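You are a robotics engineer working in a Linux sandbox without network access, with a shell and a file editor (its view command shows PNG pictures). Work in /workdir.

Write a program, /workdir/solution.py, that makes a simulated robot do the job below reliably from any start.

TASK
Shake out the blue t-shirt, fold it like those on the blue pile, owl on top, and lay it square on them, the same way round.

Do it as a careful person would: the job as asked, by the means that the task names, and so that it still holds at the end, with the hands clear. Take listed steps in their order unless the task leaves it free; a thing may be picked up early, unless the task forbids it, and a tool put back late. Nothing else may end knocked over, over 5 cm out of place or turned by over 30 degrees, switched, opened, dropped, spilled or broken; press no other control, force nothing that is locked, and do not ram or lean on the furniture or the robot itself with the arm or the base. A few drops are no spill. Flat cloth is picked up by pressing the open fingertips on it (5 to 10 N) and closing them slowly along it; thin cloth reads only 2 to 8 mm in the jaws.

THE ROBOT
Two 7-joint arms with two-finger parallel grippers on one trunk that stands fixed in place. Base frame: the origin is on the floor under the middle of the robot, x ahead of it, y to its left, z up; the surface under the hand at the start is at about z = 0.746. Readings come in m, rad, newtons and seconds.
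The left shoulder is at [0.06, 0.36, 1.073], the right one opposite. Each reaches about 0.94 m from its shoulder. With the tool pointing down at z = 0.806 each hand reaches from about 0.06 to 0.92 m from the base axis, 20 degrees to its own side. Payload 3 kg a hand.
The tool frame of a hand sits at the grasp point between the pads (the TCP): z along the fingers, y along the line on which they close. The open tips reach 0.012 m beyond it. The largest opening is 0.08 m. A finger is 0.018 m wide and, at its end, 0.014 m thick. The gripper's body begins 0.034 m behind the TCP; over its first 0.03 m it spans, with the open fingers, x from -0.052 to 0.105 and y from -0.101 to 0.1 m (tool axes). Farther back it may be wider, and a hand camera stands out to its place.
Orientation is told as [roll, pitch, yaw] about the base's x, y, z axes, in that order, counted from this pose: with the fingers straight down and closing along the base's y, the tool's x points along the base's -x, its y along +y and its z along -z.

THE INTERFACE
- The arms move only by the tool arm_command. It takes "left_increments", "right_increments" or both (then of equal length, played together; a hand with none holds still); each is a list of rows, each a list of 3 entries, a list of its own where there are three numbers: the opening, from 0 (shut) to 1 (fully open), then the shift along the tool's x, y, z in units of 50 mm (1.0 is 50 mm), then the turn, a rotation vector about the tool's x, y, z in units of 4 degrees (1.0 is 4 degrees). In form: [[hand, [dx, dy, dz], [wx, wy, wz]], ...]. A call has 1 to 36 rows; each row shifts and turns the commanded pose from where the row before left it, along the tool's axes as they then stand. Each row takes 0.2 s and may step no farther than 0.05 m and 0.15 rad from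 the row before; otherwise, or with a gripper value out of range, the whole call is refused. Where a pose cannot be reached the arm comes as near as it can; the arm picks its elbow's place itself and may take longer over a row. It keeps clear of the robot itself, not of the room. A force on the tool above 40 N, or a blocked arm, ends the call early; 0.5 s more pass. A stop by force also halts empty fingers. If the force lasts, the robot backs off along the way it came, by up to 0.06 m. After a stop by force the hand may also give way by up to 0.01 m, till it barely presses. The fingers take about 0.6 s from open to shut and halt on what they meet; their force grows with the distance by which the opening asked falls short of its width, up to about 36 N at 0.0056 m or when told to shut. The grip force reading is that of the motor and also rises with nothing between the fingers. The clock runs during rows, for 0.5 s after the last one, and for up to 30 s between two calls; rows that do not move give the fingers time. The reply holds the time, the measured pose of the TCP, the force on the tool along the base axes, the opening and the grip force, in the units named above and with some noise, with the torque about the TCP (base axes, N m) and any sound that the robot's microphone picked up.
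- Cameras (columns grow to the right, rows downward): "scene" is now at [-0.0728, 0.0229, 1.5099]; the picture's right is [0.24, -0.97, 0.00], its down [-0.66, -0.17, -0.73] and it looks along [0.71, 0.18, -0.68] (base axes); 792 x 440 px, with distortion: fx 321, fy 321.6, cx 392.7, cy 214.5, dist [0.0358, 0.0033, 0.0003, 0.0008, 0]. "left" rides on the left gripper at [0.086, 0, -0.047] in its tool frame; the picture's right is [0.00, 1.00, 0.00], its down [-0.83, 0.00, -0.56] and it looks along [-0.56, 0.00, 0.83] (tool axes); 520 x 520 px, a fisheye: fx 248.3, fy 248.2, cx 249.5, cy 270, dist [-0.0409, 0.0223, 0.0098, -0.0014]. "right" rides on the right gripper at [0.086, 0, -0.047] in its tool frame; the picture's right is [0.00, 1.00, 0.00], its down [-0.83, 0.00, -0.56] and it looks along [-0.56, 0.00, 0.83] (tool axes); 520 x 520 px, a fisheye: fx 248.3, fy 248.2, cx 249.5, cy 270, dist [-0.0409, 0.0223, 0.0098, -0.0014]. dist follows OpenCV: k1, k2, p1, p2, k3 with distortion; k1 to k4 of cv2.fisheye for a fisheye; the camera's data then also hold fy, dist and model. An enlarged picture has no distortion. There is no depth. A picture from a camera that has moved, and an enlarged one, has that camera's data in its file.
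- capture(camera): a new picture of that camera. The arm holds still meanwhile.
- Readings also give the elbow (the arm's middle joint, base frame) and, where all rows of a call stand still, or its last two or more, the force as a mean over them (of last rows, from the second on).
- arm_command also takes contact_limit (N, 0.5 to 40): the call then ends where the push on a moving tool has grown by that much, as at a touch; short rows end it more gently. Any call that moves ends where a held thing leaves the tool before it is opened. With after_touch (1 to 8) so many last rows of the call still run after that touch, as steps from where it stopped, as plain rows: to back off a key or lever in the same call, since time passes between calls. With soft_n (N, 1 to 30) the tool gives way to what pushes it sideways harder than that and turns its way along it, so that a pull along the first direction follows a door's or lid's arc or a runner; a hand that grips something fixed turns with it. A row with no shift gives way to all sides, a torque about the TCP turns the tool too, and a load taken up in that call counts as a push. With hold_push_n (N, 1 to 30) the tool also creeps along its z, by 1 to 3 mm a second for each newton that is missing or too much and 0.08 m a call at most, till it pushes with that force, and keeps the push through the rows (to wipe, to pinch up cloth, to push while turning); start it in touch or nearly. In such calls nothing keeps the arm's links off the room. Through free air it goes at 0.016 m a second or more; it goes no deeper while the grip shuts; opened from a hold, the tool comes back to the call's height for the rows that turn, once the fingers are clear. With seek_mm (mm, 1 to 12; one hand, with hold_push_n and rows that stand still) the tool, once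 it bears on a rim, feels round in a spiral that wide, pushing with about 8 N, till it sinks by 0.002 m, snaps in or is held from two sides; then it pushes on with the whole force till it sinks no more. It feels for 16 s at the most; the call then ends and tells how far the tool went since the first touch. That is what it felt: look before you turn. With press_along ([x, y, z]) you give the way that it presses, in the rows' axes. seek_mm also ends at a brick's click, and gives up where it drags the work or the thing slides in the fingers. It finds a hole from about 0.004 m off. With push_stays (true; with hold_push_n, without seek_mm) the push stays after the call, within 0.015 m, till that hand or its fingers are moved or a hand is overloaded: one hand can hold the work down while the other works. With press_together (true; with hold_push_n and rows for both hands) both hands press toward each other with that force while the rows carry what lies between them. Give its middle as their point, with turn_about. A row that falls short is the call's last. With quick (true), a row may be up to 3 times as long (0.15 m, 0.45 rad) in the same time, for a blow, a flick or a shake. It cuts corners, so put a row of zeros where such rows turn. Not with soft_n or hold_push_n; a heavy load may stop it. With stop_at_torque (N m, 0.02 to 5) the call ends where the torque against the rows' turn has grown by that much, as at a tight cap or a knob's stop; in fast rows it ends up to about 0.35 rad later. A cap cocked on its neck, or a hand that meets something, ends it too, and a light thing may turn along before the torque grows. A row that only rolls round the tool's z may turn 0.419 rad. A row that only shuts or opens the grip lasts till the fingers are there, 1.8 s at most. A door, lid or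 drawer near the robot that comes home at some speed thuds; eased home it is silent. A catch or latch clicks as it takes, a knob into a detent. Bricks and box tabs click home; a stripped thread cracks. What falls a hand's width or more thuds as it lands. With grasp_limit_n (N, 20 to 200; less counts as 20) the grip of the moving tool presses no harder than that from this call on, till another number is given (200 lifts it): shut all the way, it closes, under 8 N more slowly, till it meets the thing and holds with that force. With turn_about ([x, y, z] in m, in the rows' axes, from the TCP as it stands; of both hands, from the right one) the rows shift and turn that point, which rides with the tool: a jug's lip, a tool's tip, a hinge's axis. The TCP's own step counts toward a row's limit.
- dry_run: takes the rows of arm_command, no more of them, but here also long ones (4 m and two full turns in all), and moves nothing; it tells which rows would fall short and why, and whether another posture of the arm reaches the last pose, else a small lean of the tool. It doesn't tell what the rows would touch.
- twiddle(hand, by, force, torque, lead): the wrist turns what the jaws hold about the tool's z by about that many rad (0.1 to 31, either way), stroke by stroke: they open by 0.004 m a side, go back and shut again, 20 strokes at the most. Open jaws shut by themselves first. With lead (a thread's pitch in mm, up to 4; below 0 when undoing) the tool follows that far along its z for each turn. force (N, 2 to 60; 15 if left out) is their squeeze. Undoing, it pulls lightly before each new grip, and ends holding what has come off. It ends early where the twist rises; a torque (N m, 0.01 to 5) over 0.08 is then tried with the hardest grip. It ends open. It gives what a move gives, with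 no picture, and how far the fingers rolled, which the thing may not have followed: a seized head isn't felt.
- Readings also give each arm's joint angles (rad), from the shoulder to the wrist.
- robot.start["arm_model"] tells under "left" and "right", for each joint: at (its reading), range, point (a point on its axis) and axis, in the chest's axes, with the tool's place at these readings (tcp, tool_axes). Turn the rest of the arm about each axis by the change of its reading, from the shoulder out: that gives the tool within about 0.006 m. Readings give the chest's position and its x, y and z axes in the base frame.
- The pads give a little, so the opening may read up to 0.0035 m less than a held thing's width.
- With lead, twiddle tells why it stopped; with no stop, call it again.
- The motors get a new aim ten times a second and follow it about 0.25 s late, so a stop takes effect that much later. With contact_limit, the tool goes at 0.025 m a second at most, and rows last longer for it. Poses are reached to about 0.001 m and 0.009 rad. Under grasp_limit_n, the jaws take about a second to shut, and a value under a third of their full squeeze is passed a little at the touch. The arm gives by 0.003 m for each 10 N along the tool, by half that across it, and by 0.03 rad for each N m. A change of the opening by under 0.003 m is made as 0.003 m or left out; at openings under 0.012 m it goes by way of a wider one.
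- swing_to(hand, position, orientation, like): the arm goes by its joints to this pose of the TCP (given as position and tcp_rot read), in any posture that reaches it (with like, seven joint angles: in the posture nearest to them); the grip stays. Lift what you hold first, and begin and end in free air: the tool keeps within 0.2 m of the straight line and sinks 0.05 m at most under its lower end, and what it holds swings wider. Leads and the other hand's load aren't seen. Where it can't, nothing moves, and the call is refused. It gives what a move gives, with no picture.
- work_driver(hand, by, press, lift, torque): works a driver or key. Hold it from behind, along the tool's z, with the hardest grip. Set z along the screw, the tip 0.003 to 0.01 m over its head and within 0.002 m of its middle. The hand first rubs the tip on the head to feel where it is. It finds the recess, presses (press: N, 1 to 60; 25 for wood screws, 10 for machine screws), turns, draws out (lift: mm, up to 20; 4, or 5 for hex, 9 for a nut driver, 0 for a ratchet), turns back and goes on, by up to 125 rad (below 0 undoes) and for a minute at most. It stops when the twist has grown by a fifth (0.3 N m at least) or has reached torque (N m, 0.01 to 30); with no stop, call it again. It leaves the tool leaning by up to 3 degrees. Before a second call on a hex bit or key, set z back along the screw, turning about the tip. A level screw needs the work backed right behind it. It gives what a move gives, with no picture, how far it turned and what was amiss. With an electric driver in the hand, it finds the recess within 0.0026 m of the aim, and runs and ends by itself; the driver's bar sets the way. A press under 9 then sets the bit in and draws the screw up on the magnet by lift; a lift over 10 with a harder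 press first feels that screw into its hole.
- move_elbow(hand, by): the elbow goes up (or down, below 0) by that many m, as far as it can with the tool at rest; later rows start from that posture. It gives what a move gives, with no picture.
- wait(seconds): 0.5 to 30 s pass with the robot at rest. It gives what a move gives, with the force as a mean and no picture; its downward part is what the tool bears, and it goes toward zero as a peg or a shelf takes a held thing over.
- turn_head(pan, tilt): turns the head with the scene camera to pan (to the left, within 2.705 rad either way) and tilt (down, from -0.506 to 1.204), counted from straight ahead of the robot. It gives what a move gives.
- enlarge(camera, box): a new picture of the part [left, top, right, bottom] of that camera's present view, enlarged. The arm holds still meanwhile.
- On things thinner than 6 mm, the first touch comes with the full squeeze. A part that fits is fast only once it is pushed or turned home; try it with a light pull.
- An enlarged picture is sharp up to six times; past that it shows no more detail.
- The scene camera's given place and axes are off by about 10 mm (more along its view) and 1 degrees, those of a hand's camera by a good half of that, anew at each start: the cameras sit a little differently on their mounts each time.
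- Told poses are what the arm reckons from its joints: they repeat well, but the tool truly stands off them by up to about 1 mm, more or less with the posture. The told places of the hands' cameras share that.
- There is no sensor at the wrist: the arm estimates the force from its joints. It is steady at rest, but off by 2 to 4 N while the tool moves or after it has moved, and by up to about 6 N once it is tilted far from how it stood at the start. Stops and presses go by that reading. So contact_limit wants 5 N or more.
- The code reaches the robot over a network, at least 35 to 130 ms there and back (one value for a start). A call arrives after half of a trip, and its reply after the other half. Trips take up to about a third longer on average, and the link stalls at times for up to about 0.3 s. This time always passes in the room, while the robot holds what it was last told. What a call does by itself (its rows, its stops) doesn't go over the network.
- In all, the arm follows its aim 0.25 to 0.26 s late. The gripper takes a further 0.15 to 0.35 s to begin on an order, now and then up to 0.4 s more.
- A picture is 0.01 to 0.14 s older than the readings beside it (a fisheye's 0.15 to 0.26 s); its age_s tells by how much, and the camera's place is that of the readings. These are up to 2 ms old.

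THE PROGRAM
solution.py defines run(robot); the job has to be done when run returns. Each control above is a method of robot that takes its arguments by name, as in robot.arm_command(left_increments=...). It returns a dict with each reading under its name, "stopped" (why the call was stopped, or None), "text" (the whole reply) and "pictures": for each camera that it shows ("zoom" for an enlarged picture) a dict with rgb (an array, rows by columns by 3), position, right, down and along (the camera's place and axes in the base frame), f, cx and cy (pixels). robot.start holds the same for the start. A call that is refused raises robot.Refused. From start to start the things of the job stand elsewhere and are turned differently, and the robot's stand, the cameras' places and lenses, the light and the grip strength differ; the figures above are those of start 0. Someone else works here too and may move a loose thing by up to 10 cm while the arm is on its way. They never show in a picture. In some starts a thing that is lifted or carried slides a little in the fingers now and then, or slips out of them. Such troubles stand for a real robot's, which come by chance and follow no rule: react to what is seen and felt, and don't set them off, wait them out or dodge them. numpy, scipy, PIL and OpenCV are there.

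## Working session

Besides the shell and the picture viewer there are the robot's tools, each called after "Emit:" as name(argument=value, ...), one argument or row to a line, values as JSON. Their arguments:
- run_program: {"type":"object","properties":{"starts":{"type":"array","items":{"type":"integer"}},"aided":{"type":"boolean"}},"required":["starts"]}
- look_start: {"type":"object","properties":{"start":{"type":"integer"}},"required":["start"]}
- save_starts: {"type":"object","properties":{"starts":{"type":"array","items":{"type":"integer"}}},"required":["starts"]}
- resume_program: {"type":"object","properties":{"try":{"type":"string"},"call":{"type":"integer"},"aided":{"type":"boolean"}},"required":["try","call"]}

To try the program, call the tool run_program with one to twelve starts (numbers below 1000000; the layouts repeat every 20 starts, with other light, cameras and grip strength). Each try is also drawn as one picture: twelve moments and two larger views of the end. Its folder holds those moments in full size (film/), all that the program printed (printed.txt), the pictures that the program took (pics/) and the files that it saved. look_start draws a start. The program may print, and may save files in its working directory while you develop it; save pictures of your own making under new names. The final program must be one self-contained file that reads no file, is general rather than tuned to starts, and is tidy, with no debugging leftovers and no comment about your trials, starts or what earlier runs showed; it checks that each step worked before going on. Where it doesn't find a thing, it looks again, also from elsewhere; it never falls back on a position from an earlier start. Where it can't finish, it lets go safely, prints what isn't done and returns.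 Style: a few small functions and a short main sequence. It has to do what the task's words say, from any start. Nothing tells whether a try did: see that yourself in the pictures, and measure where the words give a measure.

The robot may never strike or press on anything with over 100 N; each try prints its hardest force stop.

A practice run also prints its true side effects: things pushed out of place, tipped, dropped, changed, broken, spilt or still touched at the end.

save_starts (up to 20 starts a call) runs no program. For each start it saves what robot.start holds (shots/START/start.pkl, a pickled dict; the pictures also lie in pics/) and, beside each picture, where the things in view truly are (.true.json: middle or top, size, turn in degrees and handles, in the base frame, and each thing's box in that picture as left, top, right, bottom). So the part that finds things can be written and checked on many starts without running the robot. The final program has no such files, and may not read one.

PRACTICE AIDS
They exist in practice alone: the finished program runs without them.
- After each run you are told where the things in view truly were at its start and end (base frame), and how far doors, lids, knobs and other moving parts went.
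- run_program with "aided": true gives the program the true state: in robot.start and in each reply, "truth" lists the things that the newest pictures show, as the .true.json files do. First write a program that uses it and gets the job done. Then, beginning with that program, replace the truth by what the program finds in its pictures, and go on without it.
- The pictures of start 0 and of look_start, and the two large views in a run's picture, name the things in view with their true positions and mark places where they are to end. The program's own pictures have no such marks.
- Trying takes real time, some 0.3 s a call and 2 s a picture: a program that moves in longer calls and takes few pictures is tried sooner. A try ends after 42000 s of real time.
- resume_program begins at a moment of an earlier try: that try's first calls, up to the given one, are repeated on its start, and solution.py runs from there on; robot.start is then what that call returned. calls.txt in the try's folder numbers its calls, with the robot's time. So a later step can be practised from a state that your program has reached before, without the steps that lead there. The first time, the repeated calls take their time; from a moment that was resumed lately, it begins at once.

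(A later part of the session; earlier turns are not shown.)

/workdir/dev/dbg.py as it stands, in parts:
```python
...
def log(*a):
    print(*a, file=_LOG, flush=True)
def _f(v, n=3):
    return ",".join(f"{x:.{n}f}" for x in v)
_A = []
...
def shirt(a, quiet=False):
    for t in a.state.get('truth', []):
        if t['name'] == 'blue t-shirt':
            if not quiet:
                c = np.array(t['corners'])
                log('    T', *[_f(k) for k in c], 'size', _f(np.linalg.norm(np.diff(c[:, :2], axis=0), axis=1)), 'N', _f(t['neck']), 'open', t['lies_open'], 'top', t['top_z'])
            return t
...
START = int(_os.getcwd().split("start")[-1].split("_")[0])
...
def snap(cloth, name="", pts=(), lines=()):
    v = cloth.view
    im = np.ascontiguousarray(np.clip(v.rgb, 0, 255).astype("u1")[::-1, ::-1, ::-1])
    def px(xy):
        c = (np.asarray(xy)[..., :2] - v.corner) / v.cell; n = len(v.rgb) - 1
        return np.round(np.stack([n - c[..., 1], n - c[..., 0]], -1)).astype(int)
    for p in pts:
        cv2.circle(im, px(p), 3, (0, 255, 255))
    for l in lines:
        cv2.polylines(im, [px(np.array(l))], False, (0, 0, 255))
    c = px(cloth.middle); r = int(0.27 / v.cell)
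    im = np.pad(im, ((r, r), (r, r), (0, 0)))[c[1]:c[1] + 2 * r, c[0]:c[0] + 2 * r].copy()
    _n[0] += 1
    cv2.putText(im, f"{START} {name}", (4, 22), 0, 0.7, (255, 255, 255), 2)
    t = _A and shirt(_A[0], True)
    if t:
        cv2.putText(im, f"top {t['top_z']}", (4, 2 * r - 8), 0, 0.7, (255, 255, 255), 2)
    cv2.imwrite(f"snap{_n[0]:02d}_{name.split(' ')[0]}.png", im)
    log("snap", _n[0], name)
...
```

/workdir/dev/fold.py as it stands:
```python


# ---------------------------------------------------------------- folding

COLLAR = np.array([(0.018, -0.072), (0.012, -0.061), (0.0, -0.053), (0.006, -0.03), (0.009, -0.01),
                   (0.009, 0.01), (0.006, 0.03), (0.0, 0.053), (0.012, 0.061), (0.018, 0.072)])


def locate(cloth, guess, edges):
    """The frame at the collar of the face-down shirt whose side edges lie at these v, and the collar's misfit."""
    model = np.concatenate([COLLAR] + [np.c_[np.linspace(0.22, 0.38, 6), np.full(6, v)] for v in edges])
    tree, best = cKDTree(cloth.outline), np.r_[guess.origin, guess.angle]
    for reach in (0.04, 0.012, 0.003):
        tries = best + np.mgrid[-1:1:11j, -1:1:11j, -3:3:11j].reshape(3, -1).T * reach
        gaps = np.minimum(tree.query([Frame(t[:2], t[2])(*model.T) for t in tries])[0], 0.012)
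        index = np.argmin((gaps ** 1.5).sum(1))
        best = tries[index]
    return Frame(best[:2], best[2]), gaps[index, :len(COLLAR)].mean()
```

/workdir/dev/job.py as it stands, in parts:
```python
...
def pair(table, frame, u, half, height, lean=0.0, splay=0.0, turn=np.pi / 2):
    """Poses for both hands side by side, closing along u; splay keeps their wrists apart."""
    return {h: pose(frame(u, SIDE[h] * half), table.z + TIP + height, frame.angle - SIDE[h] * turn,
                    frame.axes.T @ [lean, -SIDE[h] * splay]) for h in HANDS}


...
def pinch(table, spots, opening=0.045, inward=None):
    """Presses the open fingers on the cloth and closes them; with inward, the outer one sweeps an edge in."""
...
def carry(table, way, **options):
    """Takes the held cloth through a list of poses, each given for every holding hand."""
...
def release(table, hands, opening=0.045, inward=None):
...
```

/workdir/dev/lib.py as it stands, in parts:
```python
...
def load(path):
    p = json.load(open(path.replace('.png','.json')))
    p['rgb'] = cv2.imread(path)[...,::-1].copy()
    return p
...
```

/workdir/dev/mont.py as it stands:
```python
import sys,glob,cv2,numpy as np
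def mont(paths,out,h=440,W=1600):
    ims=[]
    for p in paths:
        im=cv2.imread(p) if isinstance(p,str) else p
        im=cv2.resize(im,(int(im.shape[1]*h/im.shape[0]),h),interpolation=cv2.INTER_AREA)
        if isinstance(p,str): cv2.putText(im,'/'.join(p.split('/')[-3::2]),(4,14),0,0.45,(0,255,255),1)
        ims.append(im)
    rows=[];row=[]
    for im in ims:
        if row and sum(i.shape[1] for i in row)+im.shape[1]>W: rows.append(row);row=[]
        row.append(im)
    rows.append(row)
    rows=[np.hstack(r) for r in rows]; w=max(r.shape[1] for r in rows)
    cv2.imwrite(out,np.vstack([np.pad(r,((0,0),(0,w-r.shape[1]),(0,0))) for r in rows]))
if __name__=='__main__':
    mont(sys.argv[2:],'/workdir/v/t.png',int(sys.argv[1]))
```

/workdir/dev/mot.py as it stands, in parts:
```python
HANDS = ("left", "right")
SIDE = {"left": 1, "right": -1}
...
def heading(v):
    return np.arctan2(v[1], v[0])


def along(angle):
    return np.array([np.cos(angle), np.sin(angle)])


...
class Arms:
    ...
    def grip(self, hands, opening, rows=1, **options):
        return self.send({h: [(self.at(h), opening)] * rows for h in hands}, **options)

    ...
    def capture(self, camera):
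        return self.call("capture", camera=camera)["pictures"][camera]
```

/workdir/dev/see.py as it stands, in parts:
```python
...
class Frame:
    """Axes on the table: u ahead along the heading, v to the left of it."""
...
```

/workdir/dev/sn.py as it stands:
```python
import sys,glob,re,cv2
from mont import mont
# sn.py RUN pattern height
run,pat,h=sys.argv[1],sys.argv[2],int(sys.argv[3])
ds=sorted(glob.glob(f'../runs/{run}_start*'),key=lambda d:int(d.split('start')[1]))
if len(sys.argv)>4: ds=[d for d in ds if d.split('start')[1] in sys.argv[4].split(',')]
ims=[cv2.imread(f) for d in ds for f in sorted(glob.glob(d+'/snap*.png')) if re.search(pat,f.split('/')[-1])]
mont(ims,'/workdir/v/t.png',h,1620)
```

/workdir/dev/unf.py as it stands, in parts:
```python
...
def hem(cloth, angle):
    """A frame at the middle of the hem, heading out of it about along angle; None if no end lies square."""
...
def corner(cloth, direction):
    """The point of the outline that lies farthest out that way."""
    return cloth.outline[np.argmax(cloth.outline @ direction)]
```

View /workdir/v/t.png

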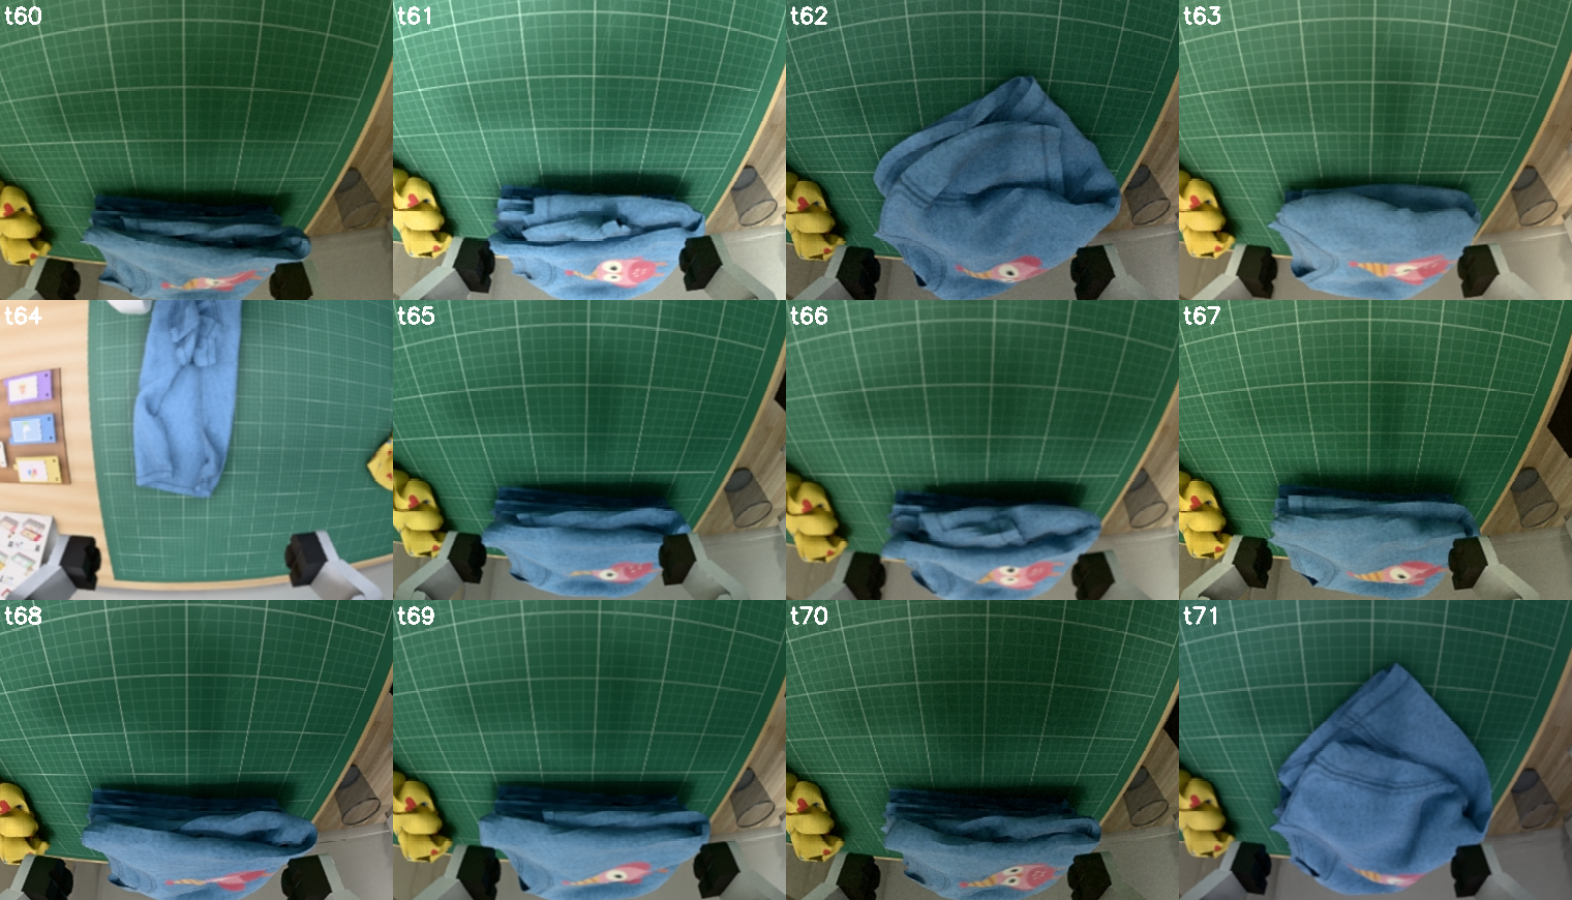

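```bash
cd /workdir/dev; ls ../runs/020_start71/film; python3 - <<'EOF'
from mont import mont
import cv2,glob
ims=[]
for s in (71,62,66):
    fs=sorted(glob.glob(f'../runs/020_start{s}/film/*'))
    for f in fs[10:12]:
        ims.append(cv2.imread(f))
print(ims[0].shape)
mont(ims,'/workdir/v/t.png',400,1620)
EOF
for s in 62 71 69 70 68; do grep -B1 "snap.*dragged" ../runs/020_start$s/log.txt; done
```

```text
00_0s.png
01_22s.png
02_38s.png
03_62s.png
04_81s.png
05_99s.png
06_112s.png
07_139s.png
08_168s.png
09_205s.png
10_234s.png
11_275s.png
(400, 640, 3)
    T 0.306,0.207,0.757 0.299,0.029,0.754 0.500,0.035,0.754 0.496,0.207,0.757 size 0.178,0.201,0.172 N 0.505,0.130,0.747 open 0.25 top 0.778
snap 12 dragged 0.219x0.180 0.92
    T 0.329,0.209,0.762 0.315,0.027,0.761 0.519,0.029,0.763 0.521,0.182,0.757 size 0.183,0.204,0.153 N 0.527,0.106,0.744 open 0.27 top 0.778
snap 12 dragged 0.219x0.195 0.90
    T 0.311,0.187,0.765 0.306,0.020,0.754 0.518,0.022,0.760 0.512,0.187,0.755 size 0.167,0.212,0.165 N 0.518,0.110,0.744 open 0.26 top 0.78
snap 12 dragged 0.233x0.179 0.91
    T 0.321,0.190,0.753 0.322,0.007,0.754 0.514,0.013,0.754 0.516,0.181,0.759 size 0.183,0.192,0.168 N 0.516,0.106,0.744 open 0.25 top 0.78
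snap 12 dragged 0.216x0.188 0.90
    T 0.313,0.190,0.746 0.310,0.004,0.757 0.502,0.009,0.753 0.501,0.188,0.757 size 0.186,0.192,0.179 N 0.509,0.100,0.744 open 0.26 top 0.783
snap 11 dragged 0.219x0.183 0.91
```

View /workdir/v/t.png

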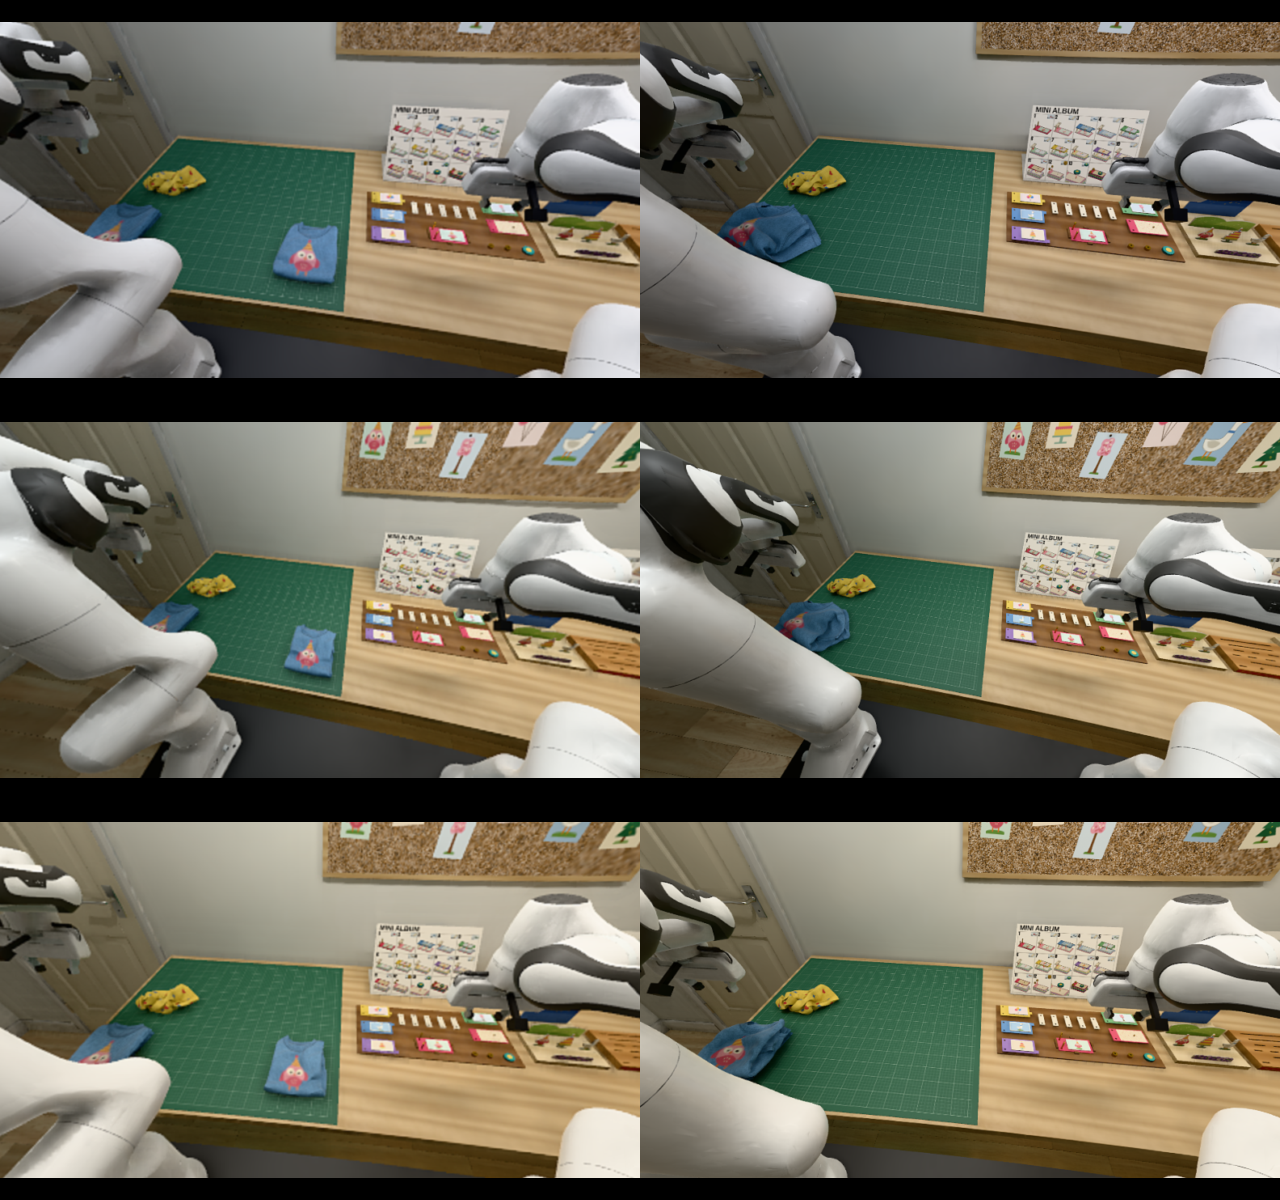

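```bash
cd /workdir/dev; cat setv.py; head -30 r1.py; for s in 62 71 66 63; do grep -B3 "snap.*dragged" ../runs/020_start$s/log.txt | cut -c1-100 | head -2; grep -B4 "snap.*pile" ../runs/020_start$s/log.txt | cut -c1-60| head -3; done; python3 -c "
import pickle; print(pickle.load(open('../runs/020_start62/state.pkl','rb')))"; nproc
```

```text
import sys,pickle
V=eval('dict('+sys.argv[1]+')'); V.setdefault('name',' '.join(f'{k}{v}' for k,v in V.items() if k!='run'))
pickle.dump(V,open('/workdir/dev/variant.pkl','wb')); print(V)

def restore(robot, run):
    arms = Arms(robot)
    table = Table.__new__(Table)
    table.__dict__.update(_pickle.load(open(f"/workdir/dev/st_{run}_start{START}.pkl", "rb")))
    table.arms, table.pile = arms, Frame(table.pile, 0)
    return arms, table

def sweep(arms, hand, shift, start, end, n=8):
    p = arms.at(hand)
    rows = [(p + np.r_[shift * (start - g) / 2, 0, 0, 0, 0], g) for g in np.linspace(start, end, n + 1)[1:]]
    arms.send({hand: rows})

def run(robot):
    arms = None
    V = _pickle.load(open("/workdir/dev/variant.pkl", "rb"))
    arms, table = restore(robot, V["run"])
    top = table.z + 0.042
    view = table.view("left", eye(table.pile.origin + [0.05, 0], top + 0.28), table.pile.origin, 0.2, top - 0.005)
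    pile = max(table.cloths(view), key=lambda c: c.area)
    table.pile, psize = pile.rectangle(0)
    P = table.pile
    cloth = table.shirt(np.array([P.origin[0] + 0.02, max(table.right + 0.12, 0.1)]), 0.3)
    cloth = max(table.cloths(TopView(cloth.view.camera, cloth.middle, 0.25, table.z + 0.015)), key=lambda c: c.area)
    rect, size = cloth.rectangle(0)
    u, v = rect.local(cloth.outline).T
    w = v[abs(u - V["u"]) < 0.015].max()
    D, tilt, g = V["D"], V["tilt"], V["g"]
    def at(F, v, z, lean=-tilt):
        return pose(F(V["u"], v), z + TIP, F.angle, lean * F.axes[1])
[112 arm 2s t=245]  l:0.471,0.120,1.042 -0.00,-0.29,0.00 F-0,-0,1 w79.5 e1.38 q-1.0,-0.2,1.4
[113 cap 1s t=245] taken
[109 arm 2s t=236]  r:0.417,-0.350,1.043 -0.00,0.00,0.00 F-0
[110 arm 2s t=241]  l:0.453,0.801,1.065 0.00,-0.30,0.00 F1,0
[111 cap 1s t=241] taken
[112 arm 2s t=238]  l:0.482,0.117,1.042 0.00,-0.29,0.00 F1,0,-1 w80.1 e1.37 q-1.2,-0.3,1.5
[113 cap 1s t=238] taken
[109 arm 2s t=230]  r:0.421,-0.350,1.042 0.00,0.00,0.00 F-0,
[110 arm 3s t=234]  l:0.462,0.791,1.064 0.00,-0.30,0.00 F2,-
[111 cap 1s t=234] taken
[122 arm 2s t=266]  l:0.484,0.117,1.043 0.00,-0.30,0.00 F-0,1,-1 w80.0 e1.35 q-1.2,-0.5,1.5
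[123 cap 1s t=266] taken
[119 arm 2s t=258]  r:0.418,-0.351,1.042 -0.00,0.00,0.00 F0,
[120 arm 2s t=262]  l:0.466,0.795,1.063 0.00,-0.30,0.00 F2,-
[121 cap 1s t=262] taken
[115 arm 2s t=243]  l:0.530,0.100,1.045 -0.00,-0.30,-0.00 F-1,0,-1 w80.1 e1.37 q-0.2,0.2,0.7
[116 cap 1s t=243] taken
[112 arm 2s t=236]  r:0.418,-0.404,1.043 -0.00,0.00,0.00 F-1
[113 arm 2s t=240]  l:0.508,0.633,1.065 -0.00,-0.30,0.01 F-0
[114 cap 1s t=240] taken
{'mounts': {'left': array([-9.23779479e-03, -6.15289455e-03,  8.53249185e-04, -5.29979588e-05,
        3.77541428e-04,  5.36297267e-03]), 'right': array([ 0.00621895, -0.00505682,  0.02703597, -0.00608983, -0.00498761,
        0.00512792])}, 'z': np.float64(0.7424), 'front': np.float64(0.24099999999999994), 'right': np.float64(0.0010000000000000009), 'bare': array([0.421, 0.251]), 'near': array([0.70799884, 0.17446379]), 'pile': array([0.40194338, 0.80122783])}
2
```

```bash
cd /workdir; python3 -c "
import json,glob
f=glob.glob('shots/0/*scene*.true.json')+glob.glob('shots/0/pics/*scene*.true.json')
d=json.load(open(f[0]))
for t in (d if isinstance(d,list) else d['things']):
    if t['name']=='blue t-shirt': print(t)
"; cd dev; python3 sn.py 020 'side1.0|side1.1|side-1.1' 530 65,69
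```

```text
{'name': 'blue t-shirt', 'centre': [0.692, 0.244, 0.774], 'corners': [[0.582, 0.271, 0.746], [0.765, 0.14, 0.75], [0.798, 0.223, 0.744], [0.6, 0.325, 0.745]], 'top_z': 0.853, 'own_corners': [[0.616, 0.222, 0.743], [0.684, 0.246, 0.743], [0.762, 0.159, 0.743], [0.621, 0.307, 0.743]], 'lies_open': 0.2, 'neck': [0.779, 0.241, 0.747], 'box': [356, 190, 420, 242]}
```

View /workdir/v/t.png

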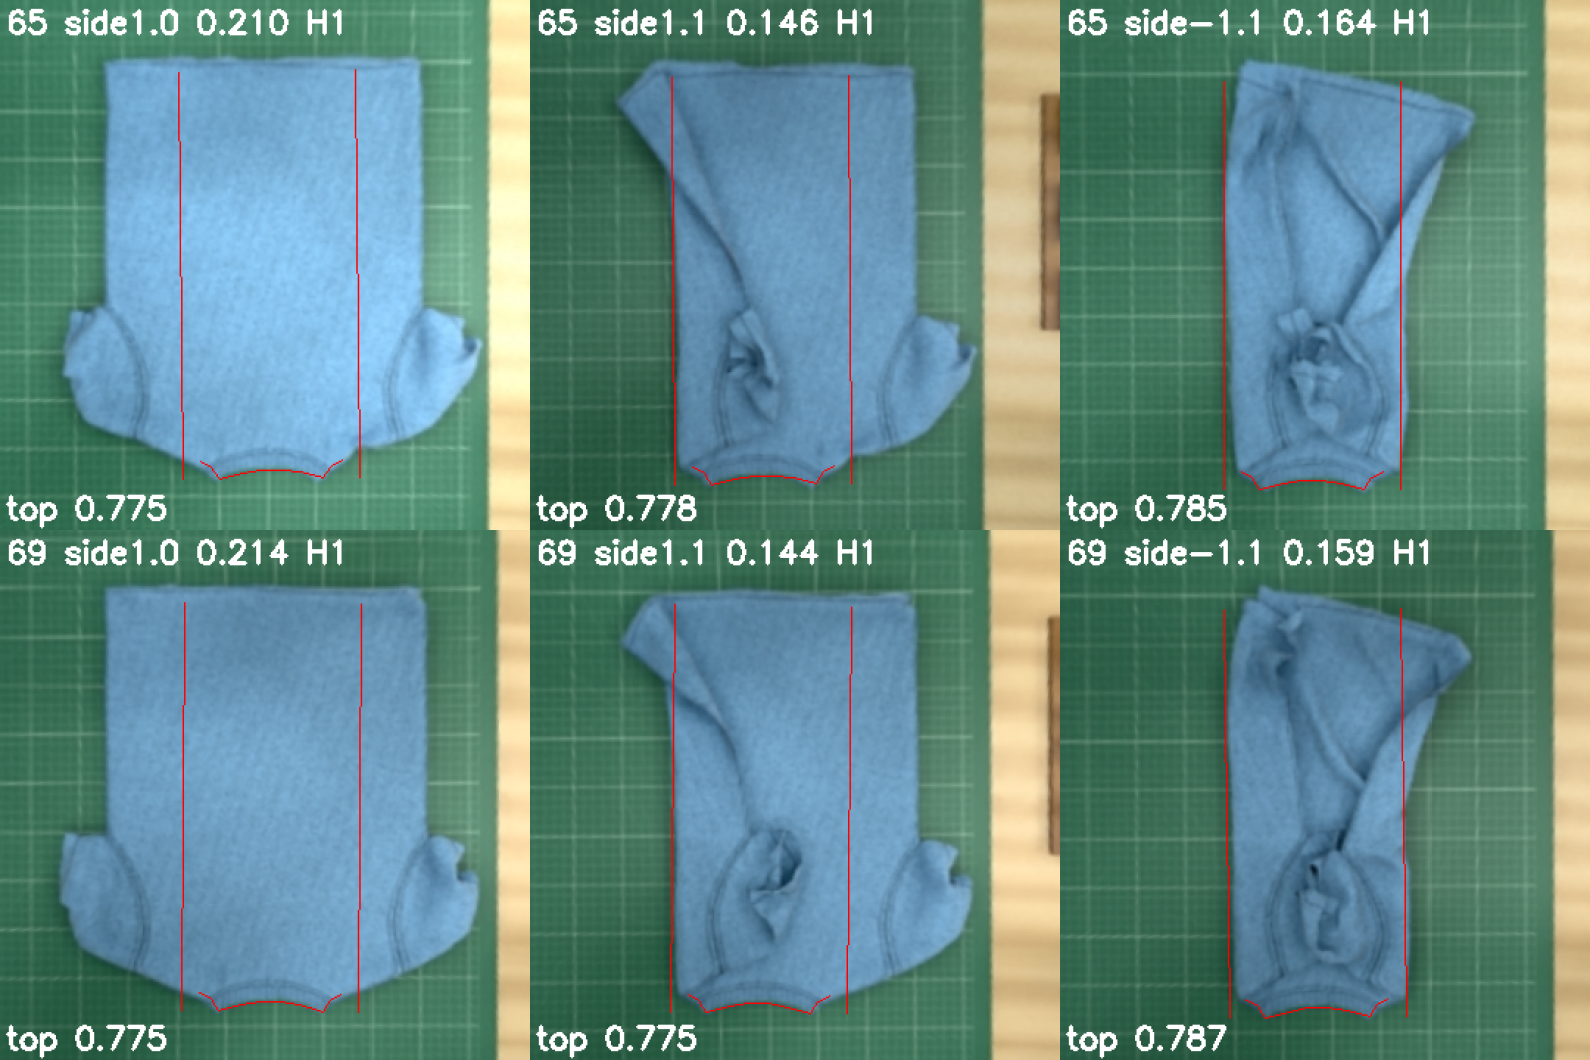

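```bash
cd /workdir/dev; python3 sn.py 020 'lay1' 400
```

```text
(no output)
```

View /workdir/v/t.png

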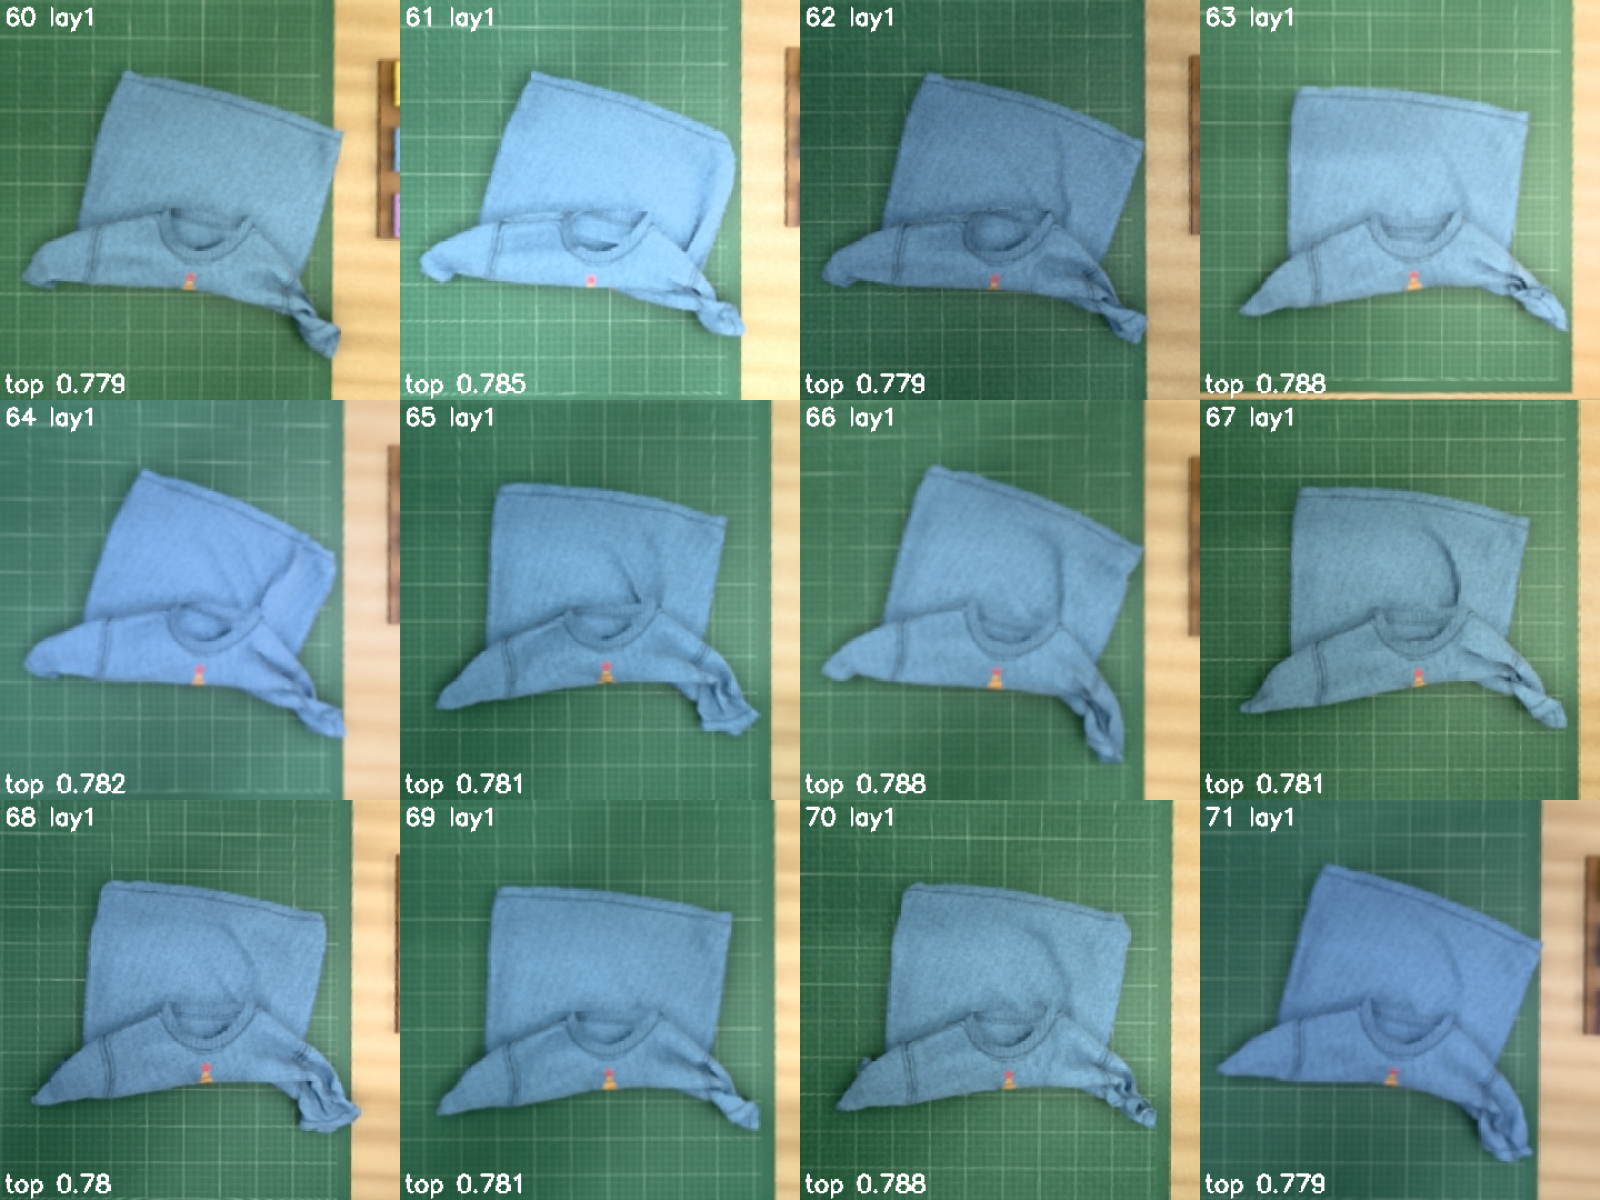

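```bash
cd /workdir/dev; cp job.py job_020.py
python3 - <<'EOF'
s=open('dbg.py').read()
s=s.replace('''                c = np.array(t['corners'])
                log('    T', *[_f(k) for k in c], 'size', _f(np.linalg.norm(np.diff(c[:, :2], axis=0), axis=1)), 'N',''','''                c = np.array(t['corners'])
                log('    T', 'own', *[_f(k) for k in t['own_corners']], 'mid', _f(c.mean(0)), 'size', _f(np.linalg.norm(np.diff(c[:, :2], axis=0), axis=1)), 'N',''')
s=s.replace('''    for l in lines:''','''    for p in (_A and shirt(_A[0], True) or {}).get("own_corners", []):
        cv2.circle(im, px(p), 5, (255, 0, 255), 2)
    for l in lines:''')
open('dbg.py','w').write(s)
EOF
cat > x21.py <<'EOF'

def spread(table, frame):
    k = START % 12
    arms = table.arms
    cloth = table.shirt(table.near)
    end = hem(cloth, frame.angle)
    left, right = (corner(cloth, along(end.angle + SIDE[h] * np.pi / 4)) for h in HANDS)
    end, half = Frame((left + right) / 2, heading(left - right) - np.pi / 2), np.linalg.norm(left - right) / 2 - 0.015
    pinch(table, pair(table, end, -0.01, half, -0.002))
    turn = np.pi / 2 + {1: 0.5, 2: -0.5}.get(k, 0)
    wide = half + {3: 0.008, 4: -0.025}.get(k, 0)
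    lean = {10: 0.4, 11: -0.3}.get(k, 0)
    def P(u, h, v=0.0):
        return pair(table, Frame(frame(0, v), frame.angle), u, wide, h, lean, turn=turn)
    carry(table, [pair(table, frame, u, half, height) for u, height in ((0.28, 0.12), (0.12, 0.3))])
    carry(table, [P(-0.08 if k in (5, 6) else -0.04, 0.44)], gently=True)
    arms.grip(HANDS, 0.0, 5)
    arms.capture("scene")
    way, options = [(0.02, 0.33), (0.09, 0.32), (0.3, 0.12)], dict(step=0.035)
    if k == 5:
        way = [(-0.06, 0.36), (0.16, 0.29), (0.32, 0.12)]
    if k == 6:
        way, options = [(0.12, 0.36), (0.3, 0.14)], dict(step=0.1, quick=True)
    if k == 7:
        way = [(0.02, 0.31), (0.05, 0.3, 0.12), (0.1, 0.3, -0.04), (0.3, 0.12)]
    if k == 8:
        way, options = [(0.2, 0.46), (0.2, 0.46), (0.0, 0.44), (0.1, 0.3), (0.3, 0.12)], dict(step=0.14, quick=True)
    if k == 9:
        way = [(0.0, 0.25), (0.17, 0.24), (0.32, 0.11)]
    carry(table, [P(*w) for w in way[:2]], **options) if k not in (6, 8) else None
    if k not in (6, 8):
        arms.capture("scene")
    carry(table, [P(*w) for w in (way if k in (6, 8) else way[2:])], **options)
    carry(table, [pair(table, frame, 0.395, half, 0.012)], step=0.035)
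    release(table, HANDS)
    snap(table.shirt(frame(0.2, 0)), f"flat k{k}")
    raise SystemExit

_run = run
def run(robot):
    robot.turn_head(pan=0.2, tilt=0.95)
    try:
        _run(robot)
    except SystemExit:
        pass
EOF
./build.sh head.py mot.py vis.py see.py unf.py fold.py dbg.py job.py x21.py
```

```text
built
```

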